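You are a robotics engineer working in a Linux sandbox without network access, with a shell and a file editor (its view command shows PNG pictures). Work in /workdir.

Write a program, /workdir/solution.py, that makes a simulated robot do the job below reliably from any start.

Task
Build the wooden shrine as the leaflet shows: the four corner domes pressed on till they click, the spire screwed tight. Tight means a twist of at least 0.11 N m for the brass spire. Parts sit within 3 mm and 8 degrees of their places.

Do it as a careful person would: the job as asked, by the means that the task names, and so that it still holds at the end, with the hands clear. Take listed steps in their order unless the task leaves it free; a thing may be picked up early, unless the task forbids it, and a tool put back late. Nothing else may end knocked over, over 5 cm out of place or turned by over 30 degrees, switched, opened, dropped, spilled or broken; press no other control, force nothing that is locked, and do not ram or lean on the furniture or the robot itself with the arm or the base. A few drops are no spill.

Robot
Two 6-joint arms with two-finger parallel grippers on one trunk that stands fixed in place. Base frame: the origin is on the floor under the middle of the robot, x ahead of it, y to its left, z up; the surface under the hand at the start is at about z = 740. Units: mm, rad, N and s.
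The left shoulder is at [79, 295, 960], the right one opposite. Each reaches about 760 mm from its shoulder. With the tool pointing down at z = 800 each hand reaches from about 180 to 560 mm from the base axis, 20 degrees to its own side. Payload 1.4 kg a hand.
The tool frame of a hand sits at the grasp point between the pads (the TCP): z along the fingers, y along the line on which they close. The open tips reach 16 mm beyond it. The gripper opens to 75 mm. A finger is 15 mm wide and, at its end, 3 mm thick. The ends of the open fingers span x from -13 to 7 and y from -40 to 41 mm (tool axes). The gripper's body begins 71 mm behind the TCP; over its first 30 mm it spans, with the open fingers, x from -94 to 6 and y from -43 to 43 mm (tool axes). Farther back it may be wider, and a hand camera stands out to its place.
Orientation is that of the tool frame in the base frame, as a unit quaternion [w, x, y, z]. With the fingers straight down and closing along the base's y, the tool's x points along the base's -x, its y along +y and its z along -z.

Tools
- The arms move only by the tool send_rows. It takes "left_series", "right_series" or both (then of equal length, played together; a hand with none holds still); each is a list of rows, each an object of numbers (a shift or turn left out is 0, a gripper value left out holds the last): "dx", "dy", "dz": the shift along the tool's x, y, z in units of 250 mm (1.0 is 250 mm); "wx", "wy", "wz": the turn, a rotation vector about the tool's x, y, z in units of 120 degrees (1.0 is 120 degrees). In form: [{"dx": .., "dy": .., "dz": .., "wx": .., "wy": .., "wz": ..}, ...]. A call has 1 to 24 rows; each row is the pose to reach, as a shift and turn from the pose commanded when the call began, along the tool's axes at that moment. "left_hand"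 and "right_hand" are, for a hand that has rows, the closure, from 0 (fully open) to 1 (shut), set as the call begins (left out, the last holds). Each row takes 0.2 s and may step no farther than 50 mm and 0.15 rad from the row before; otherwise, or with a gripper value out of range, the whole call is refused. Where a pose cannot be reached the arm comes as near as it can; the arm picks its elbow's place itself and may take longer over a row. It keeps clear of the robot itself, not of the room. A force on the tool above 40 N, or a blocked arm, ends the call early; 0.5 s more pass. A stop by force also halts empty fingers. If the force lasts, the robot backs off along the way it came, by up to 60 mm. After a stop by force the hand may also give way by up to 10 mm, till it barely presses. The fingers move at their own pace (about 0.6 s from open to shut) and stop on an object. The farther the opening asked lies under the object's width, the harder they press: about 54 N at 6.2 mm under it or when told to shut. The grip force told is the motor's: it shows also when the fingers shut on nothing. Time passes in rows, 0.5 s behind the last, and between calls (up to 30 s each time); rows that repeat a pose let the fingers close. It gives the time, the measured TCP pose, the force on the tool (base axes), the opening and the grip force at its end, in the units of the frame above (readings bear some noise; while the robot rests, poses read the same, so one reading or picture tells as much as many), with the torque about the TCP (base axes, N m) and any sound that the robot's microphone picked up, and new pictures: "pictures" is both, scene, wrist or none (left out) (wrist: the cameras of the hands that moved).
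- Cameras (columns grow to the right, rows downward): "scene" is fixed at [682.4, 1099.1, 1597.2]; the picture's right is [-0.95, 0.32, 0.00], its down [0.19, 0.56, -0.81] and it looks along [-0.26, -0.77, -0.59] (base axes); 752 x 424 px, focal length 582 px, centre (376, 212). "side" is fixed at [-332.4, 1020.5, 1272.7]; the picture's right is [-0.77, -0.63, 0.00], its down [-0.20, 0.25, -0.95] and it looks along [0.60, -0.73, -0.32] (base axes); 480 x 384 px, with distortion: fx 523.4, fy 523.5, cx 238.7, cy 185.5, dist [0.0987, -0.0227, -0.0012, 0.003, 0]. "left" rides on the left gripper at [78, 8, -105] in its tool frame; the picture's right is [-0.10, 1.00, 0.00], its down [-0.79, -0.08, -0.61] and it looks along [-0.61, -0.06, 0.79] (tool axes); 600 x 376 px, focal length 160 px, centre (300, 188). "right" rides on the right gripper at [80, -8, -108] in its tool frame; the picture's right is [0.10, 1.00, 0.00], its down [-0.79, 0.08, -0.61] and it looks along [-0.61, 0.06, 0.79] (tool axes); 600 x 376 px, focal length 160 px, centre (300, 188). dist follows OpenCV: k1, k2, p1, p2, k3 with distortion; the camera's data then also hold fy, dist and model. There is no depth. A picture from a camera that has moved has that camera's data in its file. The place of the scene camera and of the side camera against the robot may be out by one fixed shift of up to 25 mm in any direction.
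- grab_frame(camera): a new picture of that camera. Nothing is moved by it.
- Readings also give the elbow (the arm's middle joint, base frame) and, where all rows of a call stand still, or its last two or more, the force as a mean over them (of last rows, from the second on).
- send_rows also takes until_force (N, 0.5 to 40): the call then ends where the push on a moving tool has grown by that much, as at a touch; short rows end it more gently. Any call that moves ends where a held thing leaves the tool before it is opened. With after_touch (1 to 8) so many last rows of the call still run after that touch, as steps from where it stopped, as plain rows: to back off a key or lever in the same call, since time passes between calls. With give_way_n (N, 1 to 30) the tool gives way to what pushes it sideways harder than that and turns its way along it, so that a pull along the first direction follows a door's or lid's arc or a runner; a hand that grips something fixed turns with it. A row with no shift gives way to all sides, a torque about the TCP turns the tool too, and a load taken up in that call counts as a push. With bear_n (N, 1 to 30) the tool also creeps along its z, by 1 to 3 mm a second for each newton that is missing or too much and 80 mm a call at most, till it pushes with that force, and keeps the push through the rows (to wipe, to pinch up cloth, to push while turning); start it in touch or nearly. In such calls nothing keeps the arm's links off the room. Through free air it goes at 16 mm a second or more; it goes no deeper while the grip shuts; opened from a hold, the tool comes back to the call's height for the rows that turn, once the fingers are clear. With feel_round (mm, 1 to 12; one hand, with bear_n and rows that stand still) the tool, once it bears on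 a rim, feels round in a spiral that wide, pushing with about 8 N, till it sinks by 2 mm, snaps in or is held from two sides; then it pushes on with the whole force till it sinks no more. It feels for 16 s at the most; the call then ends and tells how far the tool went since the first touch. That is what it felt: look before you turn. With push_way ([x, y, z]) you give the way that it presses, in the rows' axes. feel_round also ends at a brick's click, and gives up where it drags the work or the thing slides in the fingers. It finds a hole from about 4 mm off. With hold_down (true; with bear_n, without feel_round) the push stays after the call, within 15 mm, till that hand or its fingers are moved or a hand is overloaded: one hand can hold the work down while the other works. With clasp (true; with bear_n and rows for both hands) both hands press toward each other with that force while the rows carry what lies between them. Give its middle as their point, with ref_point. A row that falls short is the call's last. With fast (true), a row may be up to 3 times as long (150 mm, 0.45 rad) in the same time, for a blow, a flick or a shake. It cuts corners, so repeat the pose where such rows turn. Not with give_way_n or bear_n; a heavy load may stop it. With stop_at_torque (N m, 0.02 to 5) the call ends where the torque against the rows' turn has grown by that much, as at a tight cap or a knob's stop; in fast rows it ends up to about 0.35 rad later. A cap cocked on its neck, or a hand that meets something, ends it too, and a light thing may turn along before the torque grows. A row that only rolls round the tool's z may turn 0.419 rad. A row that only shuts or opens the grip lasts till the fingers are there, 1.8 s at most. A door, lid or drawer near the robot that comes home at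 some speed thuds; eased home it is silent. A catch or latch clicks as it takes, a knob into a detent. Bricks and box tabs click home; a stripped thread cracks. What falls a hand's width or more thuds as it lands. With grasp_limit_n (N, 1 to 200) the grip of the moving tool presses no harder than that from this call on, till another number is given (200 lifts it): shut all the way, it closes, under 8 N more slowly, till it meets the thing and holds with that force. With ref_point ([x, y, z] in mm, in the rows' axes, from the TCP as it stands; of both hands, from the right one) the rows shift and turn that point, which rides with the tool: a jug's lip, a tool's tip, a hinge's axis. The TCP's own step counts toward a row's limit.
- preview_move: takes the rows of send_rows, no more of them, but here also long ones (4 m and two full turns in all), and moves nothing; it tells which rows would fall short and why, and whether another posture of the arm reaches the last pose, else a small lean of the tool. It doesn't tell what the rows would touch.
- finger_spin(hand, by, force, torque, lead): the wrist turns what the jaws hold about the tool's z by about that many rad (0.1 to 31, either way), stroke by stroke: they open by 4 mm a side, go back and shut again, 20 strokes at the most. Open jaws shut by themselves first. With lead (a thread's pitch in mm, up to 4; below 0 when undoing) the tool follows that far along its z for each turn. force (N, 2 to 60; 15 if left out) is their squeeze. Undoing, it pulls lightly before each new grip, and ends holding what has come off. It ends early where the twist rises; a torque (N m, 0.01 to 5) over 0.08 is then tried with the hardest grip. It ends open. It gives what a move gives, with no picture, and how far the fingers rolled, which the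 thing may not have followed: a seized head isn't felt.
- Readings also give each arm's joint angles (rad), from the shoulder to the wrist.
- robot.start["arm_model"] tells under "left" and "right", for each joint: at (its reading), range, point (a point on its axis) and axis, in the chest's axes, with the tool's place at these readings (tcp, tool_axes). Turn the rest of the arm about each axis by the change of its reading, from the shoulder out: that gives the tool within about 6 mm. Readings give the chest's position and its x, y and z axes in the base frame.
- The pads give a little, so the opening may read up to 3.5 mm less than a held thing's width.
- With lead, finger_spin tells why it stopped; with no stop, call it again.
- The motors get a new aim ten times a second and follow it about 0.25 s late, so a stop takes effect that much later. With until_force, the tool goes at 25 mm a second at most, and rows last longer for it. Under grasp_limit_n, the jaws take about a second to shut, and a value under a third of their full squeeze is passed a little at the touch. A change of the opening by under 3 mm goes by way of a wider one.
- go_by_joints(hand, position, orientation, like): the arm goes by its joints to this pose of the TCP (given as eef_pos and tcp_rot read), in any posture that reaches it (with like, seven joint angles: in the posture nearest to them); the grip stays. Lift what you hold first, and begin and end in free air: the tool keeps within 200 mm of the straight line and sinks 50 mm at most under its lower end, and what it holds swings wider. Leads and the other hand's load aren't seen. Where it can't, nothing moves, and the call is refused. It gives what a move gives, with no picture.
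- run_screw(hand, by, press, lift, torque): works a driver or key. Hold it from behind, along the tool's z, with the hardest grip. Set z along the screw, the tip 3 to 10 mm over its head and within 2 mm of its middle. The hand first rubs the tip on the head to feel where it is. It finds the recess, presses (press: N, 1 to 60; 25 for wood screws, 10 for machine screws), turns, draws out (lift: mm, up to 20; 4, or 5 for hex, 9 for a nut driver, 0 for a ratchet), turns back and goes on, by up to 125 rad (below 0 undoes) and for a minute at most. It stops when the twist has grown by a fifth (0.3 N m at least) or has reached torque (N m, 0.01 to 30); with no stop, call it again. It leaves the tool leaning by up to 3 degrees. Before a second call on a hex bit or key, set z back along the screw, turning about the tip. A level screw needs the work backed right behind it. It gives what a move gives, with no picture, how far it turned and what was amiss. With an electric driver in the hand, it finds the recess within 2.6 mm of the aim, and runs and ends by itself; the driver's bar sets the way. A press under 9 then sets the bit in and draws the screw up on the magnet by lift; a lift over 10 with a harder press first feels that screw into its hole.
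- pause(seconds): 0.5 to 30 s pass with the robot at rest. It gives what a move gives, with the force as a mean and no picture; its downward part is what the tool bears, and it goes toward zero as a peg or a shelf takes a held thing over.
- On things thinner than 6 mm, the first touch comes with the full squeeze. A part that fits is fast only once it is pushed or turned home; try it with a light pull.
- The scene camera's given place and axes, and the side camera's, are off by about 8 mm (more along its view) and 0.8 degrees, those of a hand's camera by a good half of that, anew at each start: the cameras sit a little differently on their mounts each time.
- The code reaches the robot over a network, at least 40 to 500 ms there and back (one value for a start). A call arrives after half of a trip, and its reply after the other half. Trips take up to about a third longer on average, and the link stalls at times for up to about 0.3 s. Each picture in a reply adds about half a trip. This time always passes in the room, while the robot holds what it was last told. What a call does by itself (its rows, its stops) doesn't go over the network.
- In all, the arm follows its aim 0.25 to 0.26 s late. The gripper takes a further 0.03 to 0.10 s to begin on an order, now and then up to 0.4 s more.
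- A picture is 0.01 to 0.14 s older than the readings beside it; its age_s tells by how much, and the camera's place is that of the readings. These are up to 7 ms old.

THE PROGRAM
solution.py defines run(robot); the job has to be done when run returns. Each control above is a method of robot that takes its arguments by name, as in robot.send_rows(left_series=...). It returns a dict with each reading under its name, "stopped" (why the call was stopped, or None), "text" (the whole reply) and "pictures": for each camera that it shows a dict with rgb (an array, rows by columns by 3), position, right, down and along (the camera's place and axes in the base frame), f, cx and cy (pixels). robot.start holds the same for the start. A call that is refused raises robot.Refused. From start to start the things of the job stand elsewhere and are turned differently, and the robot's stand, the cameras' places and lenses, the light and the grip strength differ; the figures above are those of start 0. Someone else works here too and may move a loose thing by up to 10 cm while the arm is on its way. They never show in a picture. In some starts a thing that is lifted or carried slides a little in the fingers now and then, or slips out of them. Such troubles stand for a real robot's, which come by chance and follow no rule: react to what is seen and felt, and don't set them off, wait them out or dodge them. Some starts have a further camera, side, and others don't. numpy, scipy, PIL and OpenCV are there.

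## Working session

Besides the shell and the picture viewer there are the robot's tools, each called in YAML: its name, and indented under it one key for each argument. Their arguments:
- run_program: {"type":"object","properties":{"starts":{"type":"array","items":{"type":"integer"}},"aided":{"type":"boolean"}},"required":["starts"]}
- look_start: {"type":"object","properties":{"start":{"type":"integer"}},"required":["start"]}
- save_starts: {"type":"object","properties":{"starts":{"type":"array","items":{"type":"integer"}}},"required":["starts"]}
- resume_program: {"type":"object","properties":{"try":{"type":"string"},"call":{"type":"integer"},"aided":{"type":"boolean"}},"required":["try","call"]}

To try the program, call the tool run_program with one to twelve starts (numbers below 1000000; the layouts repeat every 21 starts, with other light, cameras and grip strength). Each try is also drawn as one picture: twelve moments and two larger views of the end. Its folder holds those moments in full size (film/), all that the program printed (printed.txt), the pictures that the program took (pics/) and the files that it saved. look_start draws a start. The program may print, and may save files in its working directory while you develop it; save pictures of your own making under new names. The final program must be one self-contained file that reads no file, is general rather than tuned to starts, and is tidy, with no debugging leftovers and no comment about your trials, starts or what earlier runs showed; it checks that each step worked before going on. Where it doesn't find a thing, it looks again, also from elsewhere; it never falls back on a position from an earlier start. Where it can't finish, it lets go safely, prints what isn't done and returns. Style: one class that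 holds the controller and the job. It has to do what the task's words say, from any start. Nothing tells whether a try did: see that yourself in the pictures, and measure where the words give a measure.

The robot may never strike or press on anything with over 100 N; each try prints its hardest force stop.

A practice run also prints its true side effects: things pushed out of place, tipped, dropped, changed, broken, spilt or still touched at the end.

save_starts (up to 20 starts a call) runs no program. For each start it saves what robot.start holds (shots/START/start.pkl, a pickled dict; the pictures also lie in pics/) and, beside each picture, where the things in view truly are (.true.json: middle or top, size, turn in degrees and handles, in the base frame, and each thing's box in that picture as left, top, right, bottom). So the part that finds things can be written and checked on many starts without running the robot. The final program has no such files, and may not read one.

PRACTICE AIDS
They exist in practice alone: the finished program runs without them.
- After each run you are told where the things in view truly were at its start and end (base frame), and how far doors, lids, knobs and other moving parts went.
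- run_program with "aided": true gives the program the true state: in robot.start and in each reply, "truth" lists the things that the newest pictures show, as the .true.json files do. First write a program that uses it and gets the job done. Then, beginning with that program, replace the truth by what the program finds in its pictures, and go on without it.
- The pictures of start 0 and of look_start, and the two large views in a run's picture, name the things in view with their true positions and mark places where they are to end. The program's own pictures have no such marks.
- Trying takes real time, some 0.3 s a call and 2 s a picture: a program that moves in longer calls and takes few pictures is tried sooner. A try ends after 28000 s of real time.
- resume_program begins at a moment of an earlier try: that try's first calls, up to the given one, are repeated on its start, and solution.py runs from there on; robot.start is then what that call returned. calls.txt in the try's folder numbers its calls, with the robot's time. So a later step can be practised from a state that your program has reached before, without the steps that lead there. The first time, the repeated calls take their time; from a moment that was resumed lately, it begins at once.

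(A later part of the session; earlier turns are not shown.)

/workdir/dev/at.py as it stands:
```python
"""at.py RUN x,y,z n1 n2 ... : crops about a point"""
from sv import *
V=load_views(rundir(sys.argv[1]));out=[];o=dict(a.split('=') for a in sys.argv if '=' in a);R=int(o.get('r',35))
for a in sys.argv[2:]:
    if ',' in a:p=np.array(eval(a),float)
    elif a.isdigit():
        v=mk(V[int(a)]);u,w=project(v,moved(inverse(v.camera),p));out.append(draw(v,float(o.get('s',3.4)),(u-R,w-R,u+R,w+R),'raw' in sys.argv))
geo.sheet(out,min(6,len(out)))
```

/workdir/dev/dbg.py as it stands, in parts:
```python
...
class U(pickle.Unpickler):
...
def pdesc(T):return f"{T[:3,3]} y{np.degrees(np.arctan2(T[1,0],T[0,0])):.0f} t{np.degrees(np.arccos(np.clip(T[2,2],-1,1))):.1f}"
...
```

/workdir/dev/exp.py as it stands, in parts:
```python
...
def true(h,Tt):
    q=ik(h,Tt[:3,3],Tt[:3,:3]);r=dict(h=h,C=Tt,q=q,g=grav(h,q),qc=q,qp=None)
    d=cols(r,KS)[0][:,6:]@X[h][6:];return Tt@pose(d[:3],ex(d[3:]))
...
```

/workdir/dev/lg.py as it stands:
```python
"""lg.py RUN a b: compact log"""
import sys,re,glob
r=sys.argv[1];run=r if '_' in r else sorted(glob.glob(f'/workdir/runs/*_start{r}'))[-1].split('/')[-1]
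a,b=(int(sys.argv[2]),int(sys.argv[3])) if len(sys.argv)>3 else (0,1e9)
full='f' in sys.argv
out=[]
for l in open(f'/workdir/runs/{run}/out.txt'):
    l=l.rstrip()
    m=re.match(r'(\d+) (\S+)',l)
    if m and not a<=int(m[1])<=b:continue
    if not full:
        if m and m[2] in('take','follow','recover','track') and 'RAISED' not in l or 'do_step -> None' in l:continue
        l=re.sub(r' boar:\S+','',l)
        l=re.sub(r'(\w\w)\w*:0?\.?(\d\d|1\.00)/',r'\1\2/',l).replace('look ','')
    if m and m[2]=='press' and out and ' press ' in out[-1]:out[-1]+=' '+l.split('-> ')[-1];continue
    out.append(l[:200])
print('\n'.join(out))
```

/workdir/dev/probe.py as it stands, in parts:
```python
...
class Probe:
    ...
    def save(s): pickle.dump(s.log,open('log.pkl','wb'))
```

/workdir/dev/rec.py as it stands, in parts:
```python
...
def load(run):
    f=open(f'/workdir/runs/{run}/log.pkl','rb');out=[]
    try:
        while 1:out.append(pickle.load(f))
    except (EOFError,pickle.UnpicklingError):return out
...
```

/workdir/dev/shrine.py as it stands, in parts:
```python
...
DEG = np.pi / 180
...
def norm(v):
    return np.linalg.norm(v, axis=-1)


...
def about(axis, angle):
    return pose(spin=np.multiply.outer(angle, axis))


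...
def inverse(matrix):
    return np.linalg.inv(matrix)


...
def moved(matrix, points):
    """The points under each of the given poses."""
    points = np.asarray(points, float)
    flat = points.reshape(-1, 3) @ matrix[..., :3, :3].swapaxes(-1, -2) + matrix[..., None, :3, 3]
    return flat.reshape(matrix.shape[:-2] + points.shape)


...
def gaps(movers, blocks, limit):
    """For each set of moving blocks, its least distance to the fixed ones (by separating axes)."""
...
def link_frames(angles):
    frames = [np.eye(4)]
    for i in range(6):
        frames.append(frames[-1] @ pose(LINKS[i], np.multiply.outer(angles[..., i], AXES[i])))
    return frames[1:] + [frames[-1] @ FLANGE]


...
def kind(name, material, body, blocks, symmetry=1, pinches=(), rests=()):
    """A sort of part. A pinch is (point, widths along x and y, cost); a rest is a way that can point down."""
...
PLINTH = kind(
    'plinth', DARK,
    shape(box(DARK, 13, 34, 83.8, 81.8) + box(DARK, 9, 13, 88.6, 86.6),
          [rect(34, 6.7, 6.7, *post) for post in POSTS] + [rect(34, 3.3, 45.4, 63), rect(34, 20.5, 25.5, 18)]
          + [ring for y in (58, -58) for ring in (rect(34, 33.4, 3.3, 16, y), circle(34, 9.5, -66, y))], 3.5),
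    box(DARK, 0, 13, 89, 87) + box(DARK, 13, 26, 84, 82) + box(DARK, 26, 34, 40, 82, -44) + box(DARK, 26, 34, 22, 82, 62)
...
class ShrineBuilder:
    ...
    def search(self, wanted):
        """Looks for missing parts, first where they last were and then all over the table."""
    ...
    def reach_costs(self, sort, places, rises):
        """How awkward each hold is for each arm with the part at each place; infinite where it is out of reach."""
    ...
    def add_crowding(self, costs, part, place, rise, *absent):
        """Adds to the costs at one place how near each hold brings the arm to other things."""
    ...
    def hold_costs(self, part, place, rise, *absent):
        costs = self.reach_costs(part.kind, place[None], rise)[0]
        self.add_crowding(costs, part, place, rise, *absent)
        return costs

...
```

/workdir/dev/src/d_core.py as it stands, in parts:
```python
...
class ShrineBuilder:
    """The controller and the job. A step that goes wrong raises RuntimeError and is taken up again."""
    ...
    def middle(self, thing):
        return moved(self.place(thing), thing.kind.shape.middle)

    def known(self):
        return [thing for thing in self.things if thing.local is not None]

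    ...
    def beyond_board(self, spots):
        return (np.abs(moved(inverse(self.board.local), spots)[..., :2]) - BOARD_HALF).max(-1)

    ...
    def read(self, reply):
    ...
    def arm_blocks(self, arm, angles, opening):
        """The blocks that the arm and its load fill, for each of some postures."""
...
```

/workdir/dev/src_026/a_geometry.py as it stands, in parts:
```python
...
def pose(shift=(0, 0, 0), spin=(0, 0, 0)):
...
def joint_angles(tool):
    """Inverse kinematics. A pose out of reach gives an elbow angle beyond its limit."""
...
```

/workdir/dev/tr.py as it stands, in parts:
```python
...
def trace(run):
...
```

View /workdir/v/a.png

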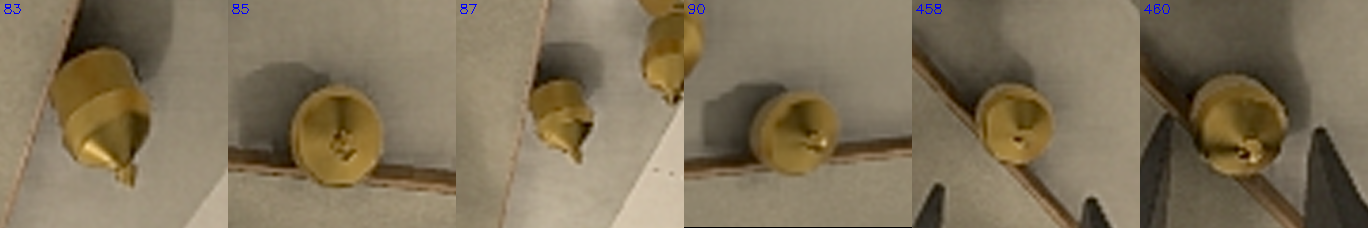

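```bash
cd /workdir/dev; python3 - <<'E'
import glob,re,collections
D=collections.defaultdict(list)
for d in glob.glob('/workdir/runs/02[68]_*'):
    want=None
    for l in open(d+'/out.txt'):
        w=l.split()
        if len(w)<3:continue
        if w[1]=='screw':break
        if w[1]=='plan' and 'None' not in l:want=w[2][:4]
        elif want and w[1]=='look':
            m=re.search(want+r':([\d.]+)',l)
            if m:D[want].append(int(100*float(m[1])))
            want=None
for k,v in D.items():v.sort();print(k,len(v),v[:14],v[len(v)//2])
E
python3 lg.py 44 947 1020 | cut -c1-170 | head -40
```

```text
seat 25 [56, 60, 61, 61, 64, 65, 66, 66, 66, 67, 67, 67, 68, 68] 68
back 47 [0, 0, 0, 0, 13, 16, 30, 37, 39, 40, 48, 49, 53, 55] 63
rail 49 [17, 17, 17, 18, 18, 18, 19, 22, 23, 23, 27, 28, 30, 33] 54
pill 93 [34, 57, 60, 64, 65, 65, 66, 67, 67, 68, 68, 69, 69, 69] 75
lamp 49 [51, 56, 56, 57, 59, 60, 60, 62, 63, 64, 64, 64, 65, 66] 72
roof 22 [54, 65, 72, 73, 76, 79, 80, 80, 82, 82, 84, 84, 85, 86] 84
dome 105 [0, 2, 9, 11, 11, 17, 39, 41, 43, 45, 51, 52, 53, 54] 74
larg 22 [52, 52, 61, 62, 67, 67, 68, 70, 77, 78, 78, 83, 84, 84] 83
midd 17 [59, 60, 64, 64, 65, 66, 66, 66, 67, 69, 70, 77, 80, 81] 67
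smal 22 [0, 47, 61, 67, 69, 69, 69, 71, 72, 73, 74, 75, 77, 78] 75
spir 21 [57, 59, 64, 67, 68, 69, 69, 69, 71, 71, 71, 71, 72, 73] 71
plin 7 [77, 78, 80, 80, 86, 88, 89] 80
947 screw 19.99 | | -2 2 9 5 6 5 1 0 7 6 -2 8 10 -9 -3 | 4 7 7 10 5 14 13 9 6 5 8 | -6 -6 | 6 10 8 5 5 11 8 10 4 7 8 | -6 -3 | 5 8 7 10 9 13 -1 10 9 9 8 | -5 0 | 7 7 9 5 
947 == step 19 crest cpu 185 clock 1334.60
947 plan crest19 -> <right w5 c6.8 last=True [-54.   0.   4.] y0 t0.0 lean30>
949 r pl60/0.7/0.2 ro64/0.1/0.0 cr76/0.6/1.8
951 r pl61/0.5/0.0 ro75/0.1/0.1 cr80/0.1/0.5
956 r pl61/0.7/0.2 ro68/0.1/0.0 cr75/1.1/0.4
959 l pl00/0.0/0.0 ro31/0.0/0.0 cr60/1.8/0.4
960 r pl00/0.0/0.0 ro66/1.1/0.3 cr77/0.1/0.1
964 l pl00/0.0/0.0 ro36/0.0/0.0 cr75/0.5/0.8
965 r pl00/0.0/0.0 ro74/0.9/0.2 cr78/0.1/0.1
971 stir crest False -0.1,1.1,15.8 -0.1,-0.1,8.6 ~-1.1,-0.7,10.1 ~0.0,1.8,9.8 ~0.1,-0.9,9.6 ~-1.0,1.7,10.1 ~-0.6,-3.8,9.8
971 above 9.8 False
973 r pl73/0.6/0.0 ro61/0.3/0.2 cr75/0.1/0.1
974 l pl00/0.0/0.0 ro31/0.0/0.0 cr63/1.0/1.2
975 r pl56/0.2/0.0 ro67/0.3/0.2 cr83/0.4/0.2
978 l pl00/0.0/0.0 ro38/0.0/0.0 cr73/0.2/1.1
979 r pl00/0.0/0.0 ro66/0.6/0.3 cr75/0.1/0.0
985 stir crest False -2.0,0.8,14.2 0.0,0.2,8.7 ~-0.8,-1.0,10.0 ~0.3,1.6,10.4 ~-0.2,-1.1,10.3 ~-0.8,1.6,10.2 ~-0.1,-3.5,9.9
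985 above 9.9 False
987 r pl56/1.1/0.2 ro70/0.3/0.1 cr80/0.1/0.2
988 l pl00/0.0/0.0 ro32/0.0/0.0 cr74/0.1/0.2
989 r pl52/0.1/0.0 ro69/0.1/0.0 cr81/0.0/0.1
991 l pl00/0.0/0.0 ro40/0.0/0.0 cr73/0.5/0.2
992 r pl00/0.0/0.0 ro70/0.9/0.2 cr77/0.1/0.0
994 l pl00/0.0/0.0 ro46/0.1/0.1 cr61/0.6/0.5
995 r pl00/0.0/0.0 ro70/0.2/0.1 cr74/0.1/0.0
1001 stir crest False -1.9,0.7,11.5 -0.3,0.0,9.0 ~-3.1,-0.7,9.1 ~-1.4,1.4,9.6 ~-0.2,0.6,9.5 ~0.8,0.0,9.9 ~-0.1,-1.0,9.5
1001 above 9.4 False
1003 r pl86/0.2/0.0 ro61/0.1/0.1 cr85/0.2/0.4
1004 l pl00/0.0/0.0 ro35/0.0/0.0 cr76/0.4/0.4
1005 r pl88/0.1/0.0 ro62/0.1/0.1 cr85/0.1/0.1
1007 l pl00/0.0/0.0 ro38/0.0/0.0 cr74/1.0/0.3
1008 r pl00/0.0/0.0 ro72/0.8/0.1 cr79/0.1/0.0
1010 l pl00/0.0/0.0 ro39/0.0/0.0 cr74/0.3/0.1
1011 r pl00/0.0/0.0 ro71/0.5/0.0 cr78/0.1/0.0
1017 stir crest False 0.3,0.8,13.4 0.1,-0.3,8.1 ~-0.7,0.4,8.3 ~-1.4,0.1,8.1 ~-2.3,1.7,8.4 ~0.2,-1.6,8.2 ~-1.9,1.6,8.3
1017 above 8.4 False
1019 r pl81/0.2/0.0 ro58/0.4/0.1 cr76/0.2/0.3
1019 RAISED the crest does not go in.
```

```bash
cd /workdir/dev; cat > ld.py <<'E'
from dbg import *
import glob
def ld(r,n=None):
    d=sorted(glob.glob(f'/workdir/runs/*_start{r}'))[-1] if '_' not in str(r) else '/workdir/runs/'+r
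    ns=sorted(int(f.split('cp')[-1][:-4]) for f in glob.glob(d+'/cp*.pkl'))
    n=ns[0] if n is None else max(k for k in ns if k<=n)
    s=ShrineBuilder.__new__(ShrineBuilder);vars(s).update(U(open(f'{d}/cp{n}.pkl','rb')).load());return s
E
python3 - <<'E'
from ld import *
for r in (44,25,32,35,42,49,50,51,55,58,59,60):
    s=ld(r);print(r,pdesc(s.plinth.local),s.plinth.local[:2,2]/DEG,pdesc(inverse(s.board.local)@s.plinth.local),s.beyond_board(moved(s.plinth.local,PLINTH.blocks)).max().round())
import json
for d in sorted(glob.glob('/workdir/shots/*'),key=lambda d:int(d.split('/')[-1])):
    for f in glob.glob(d+'/pics/*scene.true.json'):
        T=json.load(open(f));T=T if isinstance(T,list) else T.get('things',T)
        print(d.split('/')[-1],[(t['centre'],t.get('tilt')) for t in T if 'plinth' in t['name']],end='; ')
E
python3 sv.py 44 30-60 s=0.78 k=3 >/dev/null; python3 -c "
import cv2;a=cv2.imread('/workdir/v/a.png');cv2.imwrite('/workdir/v/a.png',a[:436])"
```

```text
44 [ 381.6 -120.3  745.2] y5 t3.3 [-3.3 -0.3] [-121.4   -8.2    6.3] y5 t3.2 59.0
25 [491.5 -36.8 748.7] y-14 t0.1 [0.  0.1] [ 36.5 -26.    9.1] y-14 t0.2 -17.0
32 [505.9 -90.2 748.6] y-89 t0.1 [0.1 0.1] [ 49.2 -33.6   8.9] y-89 t0.2 -22.0
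35 [ 517.3 -108.4  748.7] y-1 t0.0 [-0.  0.] [28.7 -0.1  9.4] y0 t0.3 -42.0
42 [472.3  42.3 748.7] y-0 t0.0 [0. 0.] [28.8 -0.2  9.2] y0 t0.2 -42.0
49 [423.1 -12.3 748.6] y-0 t0.1 [0.1 0.1] [28.7 -0.2  9.1] y0 t0.2 -42.0
50 [ 472.5 -161.5  748.7] y0 t0.1 [0.1 0. ] [28.7 -0.   9.4] y0 t0.3 -42.0
51 [370.  -66.9 749. ] y-174 t0.3 [0.3 0. ] [-82.5  -1.7  10.1] y-173 t0.4 22.0
55 [ 464.6 -109.3  748.6] y-0 t0.1 [0.  0.1] [28.9 -0.   9.3] y0 t0.3 -42.0
58 [469.7 -17.8 749. ] y-1 t0.0 [ 0. -0.] [28.1 -0.5  9.1] y0 t0.2 -43.0
59 [ 462.9 -119.6  748.4] y-1 t0.1 [-0.1 -0.1] [29.5  0.2  8.7] y-0 t0.2 -41.0
60 [ 461.9 -111.6  748.9] y-0 t0.1 [0.1 0. ] [28.7 -0.5  9.2] y0 t0.2 -42.0
0 [([479.0, 40.0, 766.0], 0)]; 1 [([479.0, -110.0, 766.0], 0)]; 2 [([378.0, -118.0, 762.0], 3)]; 3 [([479.0, -160.0, 766.0], 0)]; 4 [([486.0, -35.0, 766.0], 0)]; 5 [([529.0, -10.0, 766.0], 0)]; 6 [([429.0, -160.0, 766.0], 0)]; 7 [([429.0, -10.0, 766.0], 0)]; 8 [([479.0, -160.0, 766.0], 0)]; 9 [([368.0, -61.0, 766.0], 0)]; 10 [([429.0, 40.0, 766.0], 0)]; 11 [([500.0, -93.0, 766.0], 0)]; 12 [([429.0, -160.0, 766.0], 0)]; 13 [([479.0, -110.0, 766.0], 0)]; 14 [([529.0, -103.0, 766.0], 0)]; 15 [([529.0, -10.0, 766.0], 0)]; 16 [([479.0, -10.0, 766.0], 0)]; 17 [([479.0, -110.0, 766.0], 0)]; 18 [([479.0, -110.0, 766.0], 0)]; 19 [([479.0, 40.0, 766.0], 0)]; 20 [([479.0, -10.0, 766.0], 0)]; 
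```

View /workdir/v/a.png

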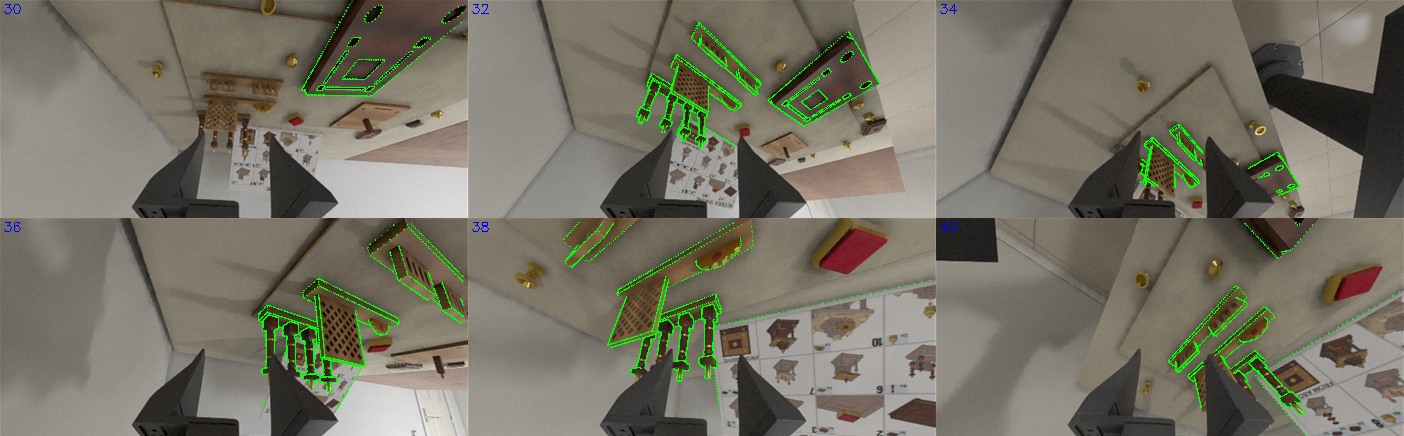

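```bash
cd /workdir/dev; python3 lg.py 60 396 440 f | grep -v above | cut -c1-170 | head -24; python3 tr.py 60 404 416 screen | cut -c1-170; python3 sv.py 60 400-430 on=1 r=75 s=1.55 k=6
```

```text
396 look l plin:0.50/0.1/0.0 boar:0.76/0.1/0.0 roof:0.63/0.1/0.0 pill:0.73/0.2/0.1
397 look r plin:0.74/0.8/0.2 boar:0.76/0.2/0.0 roof:0.84/0.2/0.0 pill:0.71/0.4/0.1
397 == review cpu 124 clock 604.50
400 look l plin:0.69/0.5/0.2 boar:0.74/0.2/0.0 roof:0.73/0.6/0.1 seat:0.88/0.6/0.2 back:0.82/3.8/3.4 rail:0.68/0.4/0.1 rail:0.57/0.3/0.1 lamp:0.98/0.5/0.1 lamp:0.65/0.8/0
403 look r plin:0.70/2.4/0.2 boar:0.84/0.3/0.0 roof:0.78/0.3/0.0 seat:0.92/0.3/0.1 back:0.87/1.7/1.4 rail:0.68/0.2/0.0 rail:0.71/0.2/0.2 lamp:0.79/0.4/0.1 lamp:0.91/0.4/0
403 == step 1 back screen cpu 125 clock 615.90
403 plan back screen1 -> <right w6 c10.0 last=True [63.  0. 24.] y180 t0.0 lean30>
406 look r plin:0.51/1.6/0.2 boar:0.00/0.0/0.0 roof:0.42/1.8/0.2 back:0.39/0.0/0.0
410 look r plin:0.72/3.8/0.5 boar:0.00/0.0/0.0 roof:0.55/0.2/0.0 back:0.25/0.0/0.0
415 RAISED the back screen was missed by the fingers.
420 follow plinth-3 -> None
420 look l plin:0.30/0.0/0.0 boar:0.60/1.0/0.1 roof:0.00/0.0/0.0
423 follow plinth-3 -> None
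423 look r plin:0.30/0.0/0.0 boar:0.00/0.0/0.0 roof:0.54/1.9/0.2
425 follow plinth-3 -> None
425 look r plin:0.33/0.0/0.0 boar:0.00/0.0/0.0 roof:0.62/1.1/0.1
428 look l plin:0.66/7.2/0.7 boar:0.62/1.7/0.1 roof:0.75/0.3/0.0
428 identify [v428 v425 v423 v420] back screen [583.4 -81.7 749. ] -> <0.46 356 [546.1 -80.4 754.6] y5 t14.9>
431 look r plin:0.70/0.7/0.5 boar:0.30/0.0/0.0 roof:0.38/0.0/0.0
433 look r plin:0.40/0.0/0.0 boar:0.73/0.7/0.1 roof:0.52/0.6/0.1
433 identify [v431 v425 v433 v420] back screen [ 583.4 -141.7  749. ] -> <0.33 357 [ 536.7 -107.   751. ] y-2 t0.1>
435 look r plin:0.48/1.1/0.1 boar:0.00/0.0/0.0 roof:0.69/1.6/0.1
438 look l plin:0.70/2.3/0.3 roof:0.64/0.5/0.1
438 identify [v438 v435 v433 v425] back screen [517.4  35.1 760.9] -> <0.61 494 [567.   61.8 761.6] y63 t90.3>
404 10 [ 567.5 -129.4  929.8] [-17.1  -3.4 -17.7] lag [ 0.1  1.   1.4  3.  -0.   0. ] F [-13.   -1.5  -3.1] room 0.08 [ 539. -109.  829.    3.]
405 8 [ 570.8 -128.3  921.2] [-20.4  -4.5  -9.1] lag [-0.   0.8 -0.2  5.1  0.2  0.1] F [-12.2  -1.8  -4.4] room 0.08 [ 545. -109.  829.    4.]
407 5 [ 564.4 -121.6  904.1] [-17.2  10.2 -33.3] lag [ 1.4  2.8  1.7  0.7  0.5 -0.3] F [ 1.7 -4.   9.5]  [ 544. -109.  829.    3.]
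408 3 [ 555.6 -120.4  904.8] [-19.2  15.1 -48.8] lag [ 1.9  4.7  1.9 -0.3  0.7 -0.2] F [-9.  -6.3 10.4]  [ 539. -109.  829.    3.]
409 8 [ 553.1 -120.3  904.3] [-16.7  15.  -48.3] lag [ 1.9  4.8  1.6 -0.6  0.7 -0.1] F [-4.7 -5.6 10.3]  [ 538. -109.  829.    5.]
411 4 [ 551.5 -115.   902.9] [-17.4  21.5 -62. ] lag [ 2.5  6.1  2.2 -2.3  1.1  0.1] F [ 0.9 -6.6 17. ]  [ 537. -109.  829.    6.]
412 4 [ 552.1 -110.3  903.2] [-15.1  24.9 -63.2] lag [ 2.6  6.9  1.1 -2.4  1.7  0.4] F [ 2.3 -6.9 18.2]  [ 537. -109.  829.    6.]
413 3 [ 553.4 -106.5  903.6] [-15.1  23.1 -61.4] lag [ 2.4  6.3  1.7 -2.6  1.6  0.3] F [-10.1  -8.9  13.7]  [ 537. -109.  829.    6.]
414 3 [ 553.6 -105.2  904. ] [-15.7  21.9 -62.7] lag [ 2.3  6.5  1.7 -2.4  1.6  0.5] F [ 2.5 -6.  16.4]  [ 537. -109.  829.    6.]
415 2 [547.9 -86.5 853.1] [-10.    3.2 -11.8] lag [0.3 1.1 0.6 0.9 1.4 0.2] F [1.7 0.8 2.6]  [ 535. -109.  829.    8.]
416 2 [558.9 -85.6 855.3] [-21.    2.3 -14. ] lag [ 0.6  0.8  1.4  2.7  1.  -0.1] F [14.6  3.4  3. ]  [ 531. -109.  829.   11.]
```

View /workdir/v/a.png

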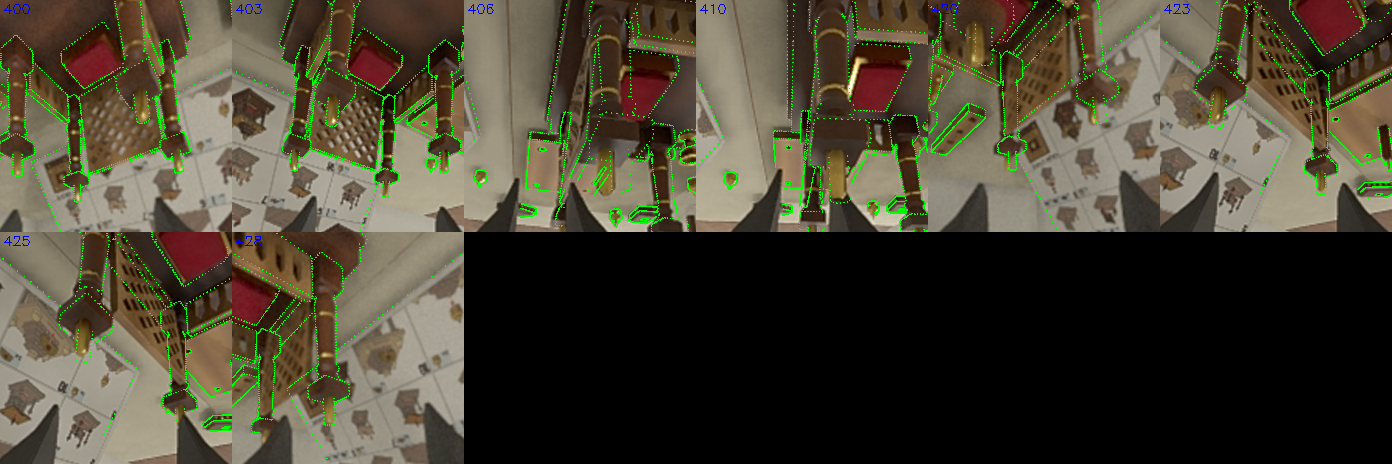

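```bash
cd /workdir/dev; sed -n '/^# The arm/,$p' src/a_geometry.py | head -75; grep -n "^# " src/a_geometry.py; python3 - <<'E'
from tr import *
np.set_printoptions(precision=2)
for i,n,a,r,A,R in trace('60'):
    if i in(329,330,331,332,404,405,407,408,416,417):
        S=inverse(pose((60,300 if n=='left' else -300,960)));print(i,n,joint_angles(S@A),joint_angles(S@R),r[n+'_joint angles'] if n+'_joint angles' in r else '',[l for l in r['text'].splitlines() if 'reach' in l or 'limit' in l or 'note' in l])
E
```

```text
# The arm as built. Poses are taken from its shoulder, angles in the order of its six joints.

LINKS = np.array([[0, 0, 0], [20, 0, 0], [0, 0, 264], [245, 0, 60], [0, 0, -74], [0, 0, 0]], float)
AXES = np.array([Z, Y, Y, Y, X, Z])
FLANGE = pose((-44, 0, -166.3)) @ DOWN
LIMITS = np.array([[-2.0, -1.0, -1.17, -3.106, -1.535, -2.059], [2.0, 2.059, 1.483, -0.035, 1.535, 2.059]])
LINK_WEIGHTS = np.array([0, 14.4, 9.6, 4.6, 3.9, 6.9])
LINK_MIDDLES = np.array([[0, 0, 0], [0, 0, 132], [122, 0, 30], [50, 0, -59], [0, 0, 0], [-10, 0, -65]], float)
PAD, EYE = np.array([1.0, 0, 10]), np.array([79, 0, -106])
FOREARM = corners(box(GRIPPER, 25, 95, 125, 38, 155))
WRIST = corners(box(GRIPPER, -105, 30, 62, 36, 28))
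RAIL = box(GRIPPER, -88, -58, 51, 46, -44)
PALM = (box(GRIPPER, -101, -70, 50, 43, -44) + box(GRIPPER, -200, -101, 33, 33, -44)
        + box(GRIPPER, -128, -108, 42, 8, 30) + box(GRIPPER, -132, -98, 17, 22, 85))


def fingers(opening):
    def ring(z, back, thickness, side):
        return rect(z, (7 - back) / 2, thickness / 2, (7 + back) / 2, side * (opening + thickness) / 2)

    return [slab for side in (1, -1) for slab in loft(
        GRIPPER, ring(16, -3, 3, side), ring(-31, -51, 17.5, side))
        + loft(GRIPPER, ring(-31, -90, 17.5, side), ring(-70, -92, 33, side))]


FINGERTIPS = rect(16, 5, 3, 2)


def link_frames(angles):
    frames = [np.eye(4)]
    for i in range(6):
        frames.append(frames[-1] @ pose(LINKS[i], np.multiply.outer(angles[..., i], AXES[i])))
    return frames[1:] + [frames[-1] @ FLANGE]


def joint_angles(tool):
    """Inverse kinematics. A pose out of reach gives an elbow angle beyond its limit."""
    wrist = tool @ inverse(FLANGE)
    swing = np.arctan2(wrist[..., 1, 3], wrist[..., 0, 3])
    wrist = about(Z, -swing) @ wrist
    pitch = np.arctan2(wrist[..., 0, 2], wrist[..., 2, 2])
    out = wrist[..., 0, 3] - LINKS[1, 0] - LINKS[4, 2] * np.sin(pitch)
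    up = wrist[..., 2, 3] - LINKS[4, 2] * np.cos(pitch)
    upper, fore = norm(LINKS[2:4])
    bend = np.arccos(np.clip((out ** 2 + up ** 2 - upper ** 2 - fore ** 2) / (2 * upper * fore), -1, 0.989))
    shoulder = np.arctan2(out, up) - np.arctan2(fore * np.sin(bend), upper + fore * np.cos(bend))
    elbow = bend - np.arctan2(LINKS[3, 0], LINKS[3, 2])
    return np.stack([swing, shoulder, elbow, pitch - shoulder - elbow, np.arcsin(np.clip(-wrist[..., 1, 2], -1, 1)),
                     np.arctan2(wrist[..., 1, 0], wrist[..., 1, 1])], -1)


def joint_room(angles):
    return np.minimum((angles - LIMITS[0]) * [1, 1, 0.6, 1, 1, 1], LIMITS[1] - angles).min(-1)


def gravity_torques(angles):
    frames = link_frames(angles)[:6]
    middles = np.array([moved(frame, middle) for frame, middle in zip(frames, LINK_MIDDLES)])
    return np.array([frame[:3, :3] @ AXES[i] @ np.cross(Z, LINK_WEIGHTS[i:] @ (middles[i:] - frame[:3, 3]))
                     for i, frame in enumerate(frames)]) / 1000
26:# Rigid motions. Most of these also work on stacks.
88:# Shapes: unions of convex slabs, each spanned between two rings of points.
208:# The arm as built. Poses are taken from its shoulder, angles in the order of its six joints.
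331 left [ 0.3  -0.15 -0.05 -0.15  0.    0.  ] [-1.11  0.78 -0.41 -1.39  0.42  0.22] [1.112, 0.784, 0.0, 1.164, 0.18, 1.99, 0.22] ['left hand out of reach, approached as far as the arm can: row 3 (row 3: the arm would meet the other arm; short by 10.0 mm and 0.017 rad)']
404 right [ 0.23  1.05 -1.03 -0.16  0.55  1.26] [ 0.23  1.03 -1.06 -0.21  0.55  1.26] [0.23, 1.023, 0.0, 0.522, 1.353, 1.026, -1.257] []
405 right [ 0.23  1.05 -1.03 -0.16  0.55  1.26] [ 0.23  1.03 -1.03 -0.25  0.54  1.26] [0.23, 1.033, 0.0, 0.538, 1.325, 1.026, -1.257] []
407 right [ 0.27  1.05 -0.87 -0.33  0.54  1.2 ] [ 0.25  1.   -0.9  -0.34  0.53  1.21] [0.248, 0.998, 0.0, 0.667, 1.237, 1.038, -1.21] []
408 right [ 0.29  1.07 -0.86 -0.31  0.55  1.2 ] [ 0.25  0.99 -0.89 -0.31  0.54  1.21] [0.251, 0.991, 0.0, 0.677, 1.262, 1.03, -1.204] []
416 right [ 0.32  1.11 -0.88 -0.35  0.57  1.21] [ 0.31  1.1  -0.9  -0.4   0.55  1.21] [0.309, 1.098, 0.0, 0.672, 1.166, 1.019, -1.211] []
417 right [ 0.29  1.11 -1.03 -0.25  0.59  1.28] [ 0.29  1.1  -1.01 -0.28  0.58  1.28] [0.291, 1.103, 0.0, 0.555, 1.295, 0.988, -1.279] []
```

```bash
cd /workdir/dev; cat > lag.py <<'E'
from tr import *
rows=[]
for d in glob.glob(f'/workdir/runs/{sys.argv[1]}_*'):
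    s=d.split('/')[-1]
    for i,n,a,r,A,R in trace(s):
        if len(a[n+'_series'])>=8 and i<900:
            S=inverse(pose((60,300 if n=='left' else -300,960)));q=joint_angles(S@A)
            still=max(abs(v) for v in a[n+'_series'][-1].values())<1e-6
            rows.append((q[2],q[3],norm(A[:3,3]-R[:3,3]),still,int(s.split('start')[1]),i,q[1],norm((S@A)[:3,3])))
R=np.array(rows);np.save('/tmp/lag.npy',R)
for still in (0,1):
  for lo in np.arange(-1.15,-0.6,0.05):
    m=(R[:,0]>=lo)&(R[:,0]<lo+.05)&(R[:,3]==still)
    if m.any():print(still,'%.2f'%lo,m.sum(),np.percentile(R[m,2],[10,50,90,100]))
np.set_printoptions(precision=2)
print(R[np.argsort(-R[:,2])[:12]])
E
python3 lag.py 028
```

```text
0 -1.15 2 [1.9 2.2 2.5 2.6]
0 -1.10 1 [19.4 19.4 19.4 19.4]
0 -1.05 2 [ 6.8 14.8 22.8 24.8]
0 -1.00 3 [2.4 2.8 3.5 3.6]
0 -0.95 3 [  2.9   4.1 169.7 211.1]
0 -0.90 3 [2.2 3.8 4.4 4.5]
0 -0.85 32 [ 2.   3.6  5.3 11.3]
0 -0.80 41 [1.9 3.3 5.  7.1]
0 -0.75 31 [  1.8   3.2   5.4 208. ]
0 -0.70 38 [  1.9   3.1   4.8 214.6]
0 -0.65 29 [1.4 2.7 5.  8.9]
1 -1.15 4 [1.3 2.7 5.  5.9]
1 -1.10 6 [ 1.5  3.  19.9 21.4]
1 -1.05 3 [ 4.2  4.9 19.2 22.8]
1 -1.00 6 [ 2.   2.9 13.5 18.9]
1 -0.95 5 [2.1 2.8 5.6 6.8]
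1 -0.90 11 [ 3.3  5.3 10.6 53.3]
1 -0.85 1 [5. 5. 5. 5.]
[[ -0.05  -0.15 632.78   0.    60.   331.    -0.15 280.56]
 [ -0.05  -0.15 631.41   0.    60.   333.    -0.15 280.56]
 [ -0.05  -0.15 627.82   0.    60.   335.    -0.15 280.56]
 [ -0.05  -0.15 621.94   0.    60.   337.    -0.15 280.56]
 [  0.91  -1.67 338.87   0.    50.   173.     0.37 354.89]
 [  0.91  -1.67 338.05   0.    50.   226.     0.37 354.89]
 [  0.91  -1.67 338.03   0.    50.   200.     0.37 354.89]
 [  0.91  -1.67 335.44   0.    50.   253.     0.37 354.89]
 [ -0.69  -1.59 214.55   0.    44.   345.     1.18 691.41]
 [ -0.93  -1.58 211.13   0.    50.   184.     1.41 734.99]
 [ -0.75  -1.81 208.04   0.    50.   263.     1.23 737.07]
 [ -0.48  -0.98 188.16   0.    50.   158.     1.02 610.29]]
```

```bash
cd /workdir/dev; cat > fs.py <<'E'
"""fs.py NNN: calls that fell short"""
from tr import *
import re
for d in glob.glob(f'/workdir/runs/{sys.argv[1]}_*'):
    s=d.split('/')[-1];b=None
    for i,n,a,r,A,R in trace(s):
        if 'out of reach' in r['text'] and i<960:
            from ld import ld
            b=b or ld(s);b.read(r)
            for arm in b.arms:arm.held=None
            B=[b.arm_blocks(arm,arm.angles[None],arm.opening)[0] for arm in b.arms]
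            G=np.array([[gaps(x[None,None],y[None],150)[0] for y in B[1]] for x in B[0]])
            print(s[9:],i,n,re.search(r'\(row[^)]*\)',r['text'])[0][:90],'gap %.0f'%G.min(),np.array(np.unravel_index(G.argmin(),G.shape)))
E
python3 fs.py 028
```

```text
60 104 left (row 15: the arm would meet the other arm; short by 41.0 mm and 0.087 rad) gap 50 [1 0]
60 106 left (row 1: the arm would meet the other arm; short by 11.0 mm and 0.035 rad) gap 50 [1 0]
60 311 left (row 20: the arm would meet the other arm; short by 14.0 mm and 0.052 rad) gap 77 [1 0]
60 331 left (row 3: the arm would meet the other arm; short by 10.0 mm and 0.017 rad) gap 40 [1 0]
60 333 left (row 1: the arm would meet the other arm; short by 15.0 mm and 0.035 rad) gap 41 [1 0]
60 335 left (row 1: the arm would meet the other arm; short by 11.0 mm and 0.035 rad) gap 42 [1 0]
60 337 left (row 1: the arm would meet the other arm; short by 9.0 mm and 0.017 rad) gap 43 [1 0]
50 155 left (row 18: the arm would meet the other arm; short by 29.0 mm and 0.035 rad) gap 23 [1 0]
50 157 left (row 1: the arm would meet the other arm; short by 16.0 mm and 0.052 rad) gap 23 [1 0]
50 263 left (row 18: the arm would meet the other arm; short by 30.0 mm and 0.035 rad) gap 49 [1 0]
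50 265 left (row 2: the arm would meet the other arm; short by 11.0 mm and 0.087 rad) gap 48 [1 0]
49 96 left (row 12: the arm would meet the robot's body; short by 4.0 mm and 0.035 rad) gap 150 [0 0]
49 100 left (row 5: the arm would meet the robot's body; short by 6.0 mm and 0.122 rad) gap 150 [0 0]
49 102 left (row 2: the arm would meet the robot's body; short by 2.0 mm and 0.052 rad) gap 150 [0 0]
59 107 left (row 14: the arm would meet the other arm; short by 9.0 mm and 0.017 rad) gap 48 [1 0]
59 109 left (row 1: the arm would meet the other arm; short by 13.0 mm and 0.035 rad) gap 47 [1 0]
44 345 left (row 17: the arm would meet the other arm; short by 39.0 mm and 0.07 rad) gap 30 [1 0]
```

```bash
cd /workdir/dev; python3 - <<'E'
from tr import *
from ld import ld
def segs(b):
    out=[]
    for arm in b.arms:
        F=[arm.shoulder@f for f in link_frames(arm.angles)]
        P=[F[1][:3,3],F[2][:3,3],F[3][:3,3],F[4][:3,3],moved(F[6],(-44,0,-70)),F[6][:3,3]]
        out.append([np.linspace(a,c,20) for a,c in zip(P,P[1:])]+[np.linspace(moved(F[6],(-44,0,-118)),moved(F[6],EYE),20)])
    return np.array([[norm(a[:,None]-c).min() for c in out[1]] for a in out[0]])
ok=[];np.set_printoptions(precision=0)
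for s in ('60','50','59','44','25','49','55','42'):
    b=ld(s);last=-9
    for i,n,a,r,A,R in trace(s):
        if i>700:break
        b.read(r);D=segs(b)
        if 'other arm' in r['text']:
            if i>last+4:print(s,i,'rows left(upper,fore,wrist,palm,finger,cam) vs right upper',D[:,0],'fore',D[:,1],'rest',D[:,2:].min())
            last=i
        else:ok.append(D)
print(np.min(ok,0))
E
```

```text
60 104 rows left(upper,fore,wrist,palm,finger,cam) vs right upper [484. 233. 178. 136. 136. 152.] fore [483. 232. 175. 128. 128. 146.] rest 236.45668096988743
60 311 rows left(upper,fore,wrist,palm,finger,cam) vs right upper [360. 142. 131. 133. 193. 159.] fore [374. 168. 165. 171. 216. 189.] rest 225.95843469205556
60 331 rows left(upper,fore,wrist,palm,finger,cam) vs right upper [419. 185. 142. 141. 162. 145.] fore [425. 186. 145. 140. 147. 140.] rest 153.73362448676443
50 155 rows left(upper,fore,wrist,palm,finger,cam) vs right upper [412. 185. 157. 157. 195. 170.] fore [412. 177. 141. 139. 150. 140.] rest 117.42906721253642
50 263 rows left(upper,fore,wrist,palm,finger,cam) vs right upper [441. 198. 148. 123. 124. 129.] fore [450. 199. 159. 139. 139. 146.] rest 153.4015585938934
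59 107 rows left(upper,fore,wrist,palm,finger,cam) vs right upper [480. 235. 185. 154. 154. 163.] fore [480. 232. 175. 124. 124. 144.] rest 201.89490778140126
44 345 rows left(upper,fore,wrist,palm,finger,cam) vs right upper [451. 205. 160. 146. 147. 148.] fore [452. 205. 161. 145. 145. 148.] rest 184.9531377581111
[[350. 221. 209. 175. 175. 198.]
 [158. 124. 171. 141. 141. 169.]
 [150. 124. 161. 140. 138. 160.]
 [128. 119. 151. 132. 130. 116.]
 [128. 119. 153. 129. 129. 102.]
 [146. 138. 149. 138. 115. 101.]]
```

```bash
cd /workdir/dev; python3 lg.py 58 424 456 | cut -c1-150; python3 lg.py 32 345 412 | grep -v identify | cut -c1-130 | head -40; python3 at.py 32 574,-287,776 $(grep -E "^(35[89]|36[0-9]|37[0-9]) look" ../runs/028_start32/out.txt | cut -d' ' -f1 | head -6) r=75 s=1.55
```

```text
424 above 0.6 True
425 r pl97/0.1/0.0 ro58/0.5/0.3
426 l pl90/0.5/0.1 ro78/0.9/0.3
426 above 0.3 True
426 == step 11 dome cpu 129 clock 760.60
426 plan dome14 -> <left w23 c6.9 last=True [47. 58. 12.] y-30 t0.0 lean40>
429 l pl56/0.9/0.1 ro51/0.6/0.2 do80/0.5/0.1
431 l pl78/1.5/0.2 ro89/0.3/0.1 do83/0.1/0.3
435 l pl63/0.6/0.1 ro79/0.2/0.1 do87/1.1/0.9
436 heard: thud
436 RAISED stopped in row 9 (left hand): the held thing left the tool; the commanded pose is now the measured one.
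437 RAISED the dome is not in the fingers.
441 l pl75/0.6/0.2 ro47/0.3/0.2
443 l pl69/0.1/0.0 ro54/0.0/0.0
445 l pl75/1.2/0.1 ro74/0.6/0.1
448 r pl00/0.0/0.0 ro69/0.6/0.1
451 l pl00/0.0/0.0 ro00/0.0/0.0
453 l pl65/0.2/0.1 ro67/0.3/0.0
453 identify [v453 v451 v441 v443] dome [610.9 210.5 740. ] -> <0.67 338 [626.7 217.7 757.1] y45 t123.9>
453 register dome14 [626.7 217.7 757.1] y45 t123.9 -> None
453 plan dome14 -> None
453 RAISED the dome is out of reach.
455 l pl65/0.7/0.1 ro69/0.8/0.2
345 above -0.2 True
346 l pl70/0.5/0.0 ro00/0.0/0.0 pi79/0.7/0.5
347 r pl62/0.4/0.1 ro86/0.3/0.1 pi62/0.2/0.2
347 above -0.3 True
347 == step 8 pillar cpu 128 clock 676.80
347 plan pillar8 -> <right w22 c6.4 last=True [-31.  58.  22.] y90 t0.0 lean40>
350 r pl67/0.5/0.1 pi78/0.3/0.5
352 r pl83/1.3/0.2 pi72/0.0/0.0
356 r pl75/0.9/0.1 pi78/0.8/0.8
357 RAISED stopped in row 7 (right hand): the held thing left the tool; the commanded pose is now the measured one.
358 RAISED the pillar is not in the fingers.
362 r pl00/0.0/0.0 ro00/0.0/0.0
364 r pl50/0.3/0.1
367 l pl62/0.9/0.1 ro00/0.0/0.0
370 r pl73/1.5/0.2 ro53/0.2/0.1
372 r pl59/0.5/0.0
374 r pl62/0.9/0.1 ro00/0.0/0.0
376 r
378 r
380 r pl50/0.8/0.2 ro52/0.4/0.1
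382 r pl63/0.6/0.1 ro00/0.0/0.0
384 r pl50/0.4/0.1 ro80/0.5/0.1
386 r pl67/0.6/0.1 ro65/0.3/0.1
389 l pl77/1.5/0.1 ro73/0.7/0.1
391 l pl83/0.9/0.1 ro86/0.7/0.1
393 l ro87/0.8/0.2
395 l pl00/0.0/0.0 ro80/1.0/0.1
398 r pl00/0.0/0.0 ro00/0.0/0.0
400 r pl49/0.3/0.0
403 l pl65/0.8/0.1 ro00/0.0/0.0
406 r pl77/1.2/0.2 ro55/0.2/0.0
408 r pl55/0.2/0.1
410 r pl73/0.8/0.1 ro00/0.0/0.0
410 register pillar8 [ 582.9 -357.6  775.1] y-13 t90.4 -> None
410 plan pillar8 -> None
410 RAISED the pillar is out of reach.
412 r pl82/1.2/0.2 ro00/0.0/0.0
```

View /workdir/v/a.png

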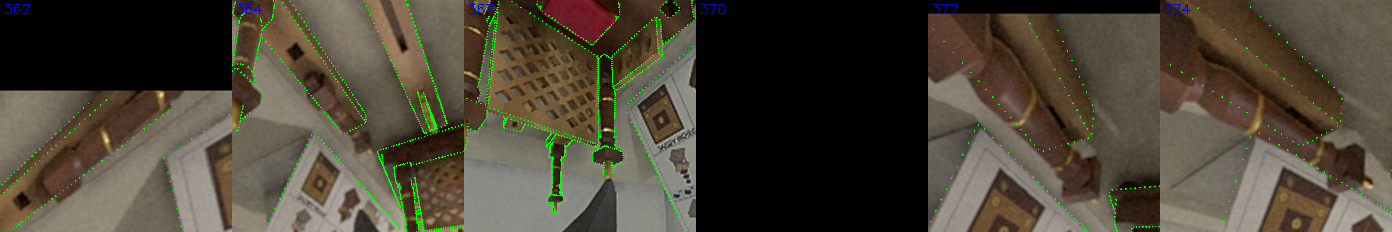

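```bash
cd /workdir/dev; python3 - <<'E'
import glob,re,collections
legs=collections.Counter()
for d in sorted(glob.glob('/workdir/runs/0[12]*_*/out.txt')):
    p=None;o=[]
    for l in open(d):
        w=l.split()
        if len(w)>2 and w[1]=='screw':break
        if len(w)>2 and w[1]=='take':p=w[2];n=int(w[0]);legs[p[:4]]+=1
        if 'left the tool' in l and p:o.append(f'{p}+{int(w[0])-n}');p=None
    if o:print(d.split('/')[-2],*o,end='; ')
print(legs)
E
python3 - <<'E'
from ld import *
for r,n,i,T in ((58,426,14,pose((626.7,217.7,757.1),Z*(45+180)*DEG)@about(Y,123.9*DEG)),(32,347,8,None)):
    s=ld(r,n);p=s.parts[i]
    if T is None:T=pose((582.9,-357.6,775.1),Z*(77)*DEG)@about(Y,90*DEG)
    p.parent,p.local=None,T
    c=s.reach_costs(p.kind,T[None],20)[0];print(r,s.middle(p),'reachable',np.isfinite(c).sum(),c.min(),'leaflet',s.leaflet.local[:3,3])
    s.add_crowding(c,p,T,20);print(' free',np.isfinite(c).sum(),c.min())
    for t in s.known():
        if t is not p:
            c=s.hold_costs(p,T,20,t)
            if np.isfinite(c).any():print('  without',t.kind.name,np.isfinite(c).sum(),c.min())
E
```

```text
023_start8 dome13+64; 026_start35 dome14+3 dome12+3; 026_start36 lamp4+3; 027_start26 seat0+3; 028_start32 pillar8+3; 028_start58 dome14+3; Counter({'pill': 129, 'dome': 127, 'rail': 78, 'lamp': 76, 'back': 59, 'seat': 49, 'RAIS': 42, 'roof': 31, 'larg': 29, 'smal': 25, 'spir': 25, 'midd': 21, 'plin': 10, 'cres': 3})
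58 [617.7 208.7 748.5] reachable 21 0.2187287400763685 leaflet [635.9 -50.7 741.9]
 free 0 inf
32 [ 599.5 -285.5  775.1] reachable 10 2.256053334579921 leaflet [648.5 -56.3 742.3]
 free 2 4.446754391147594
  without plinth 2 4.446754391147594
  without board 2 2.709289880337814
  without leaflet 2 4.446754391147594
  without seat 2 4.446754391147594
  without back screen 2 4.446754391147594
  without railing 2 4.446754391147594
  without railing 2 4.446754391147594
  without lamp 2 4.446754391147594
  without lamp 2 4.446754391147594
  without pillar 2 4.446754391147594
  without pillar 2 4.446754391147594
  without pillar 4 4.446754391147594
  without roof 2 4.446754391147594
  without dome 2 4.446754391147594
  without dome 2 4.446754391147594
  without dome 2 4.446754391147594
  without dome 2 4.446754391147594
  without large tier 2 4.446754391147594
  without middle tier 2 4.446754391147594
  without small tier 2 4.446754391147594
  without spire 2 4.446754391147594
  without crest 2 4.446754391147594
```

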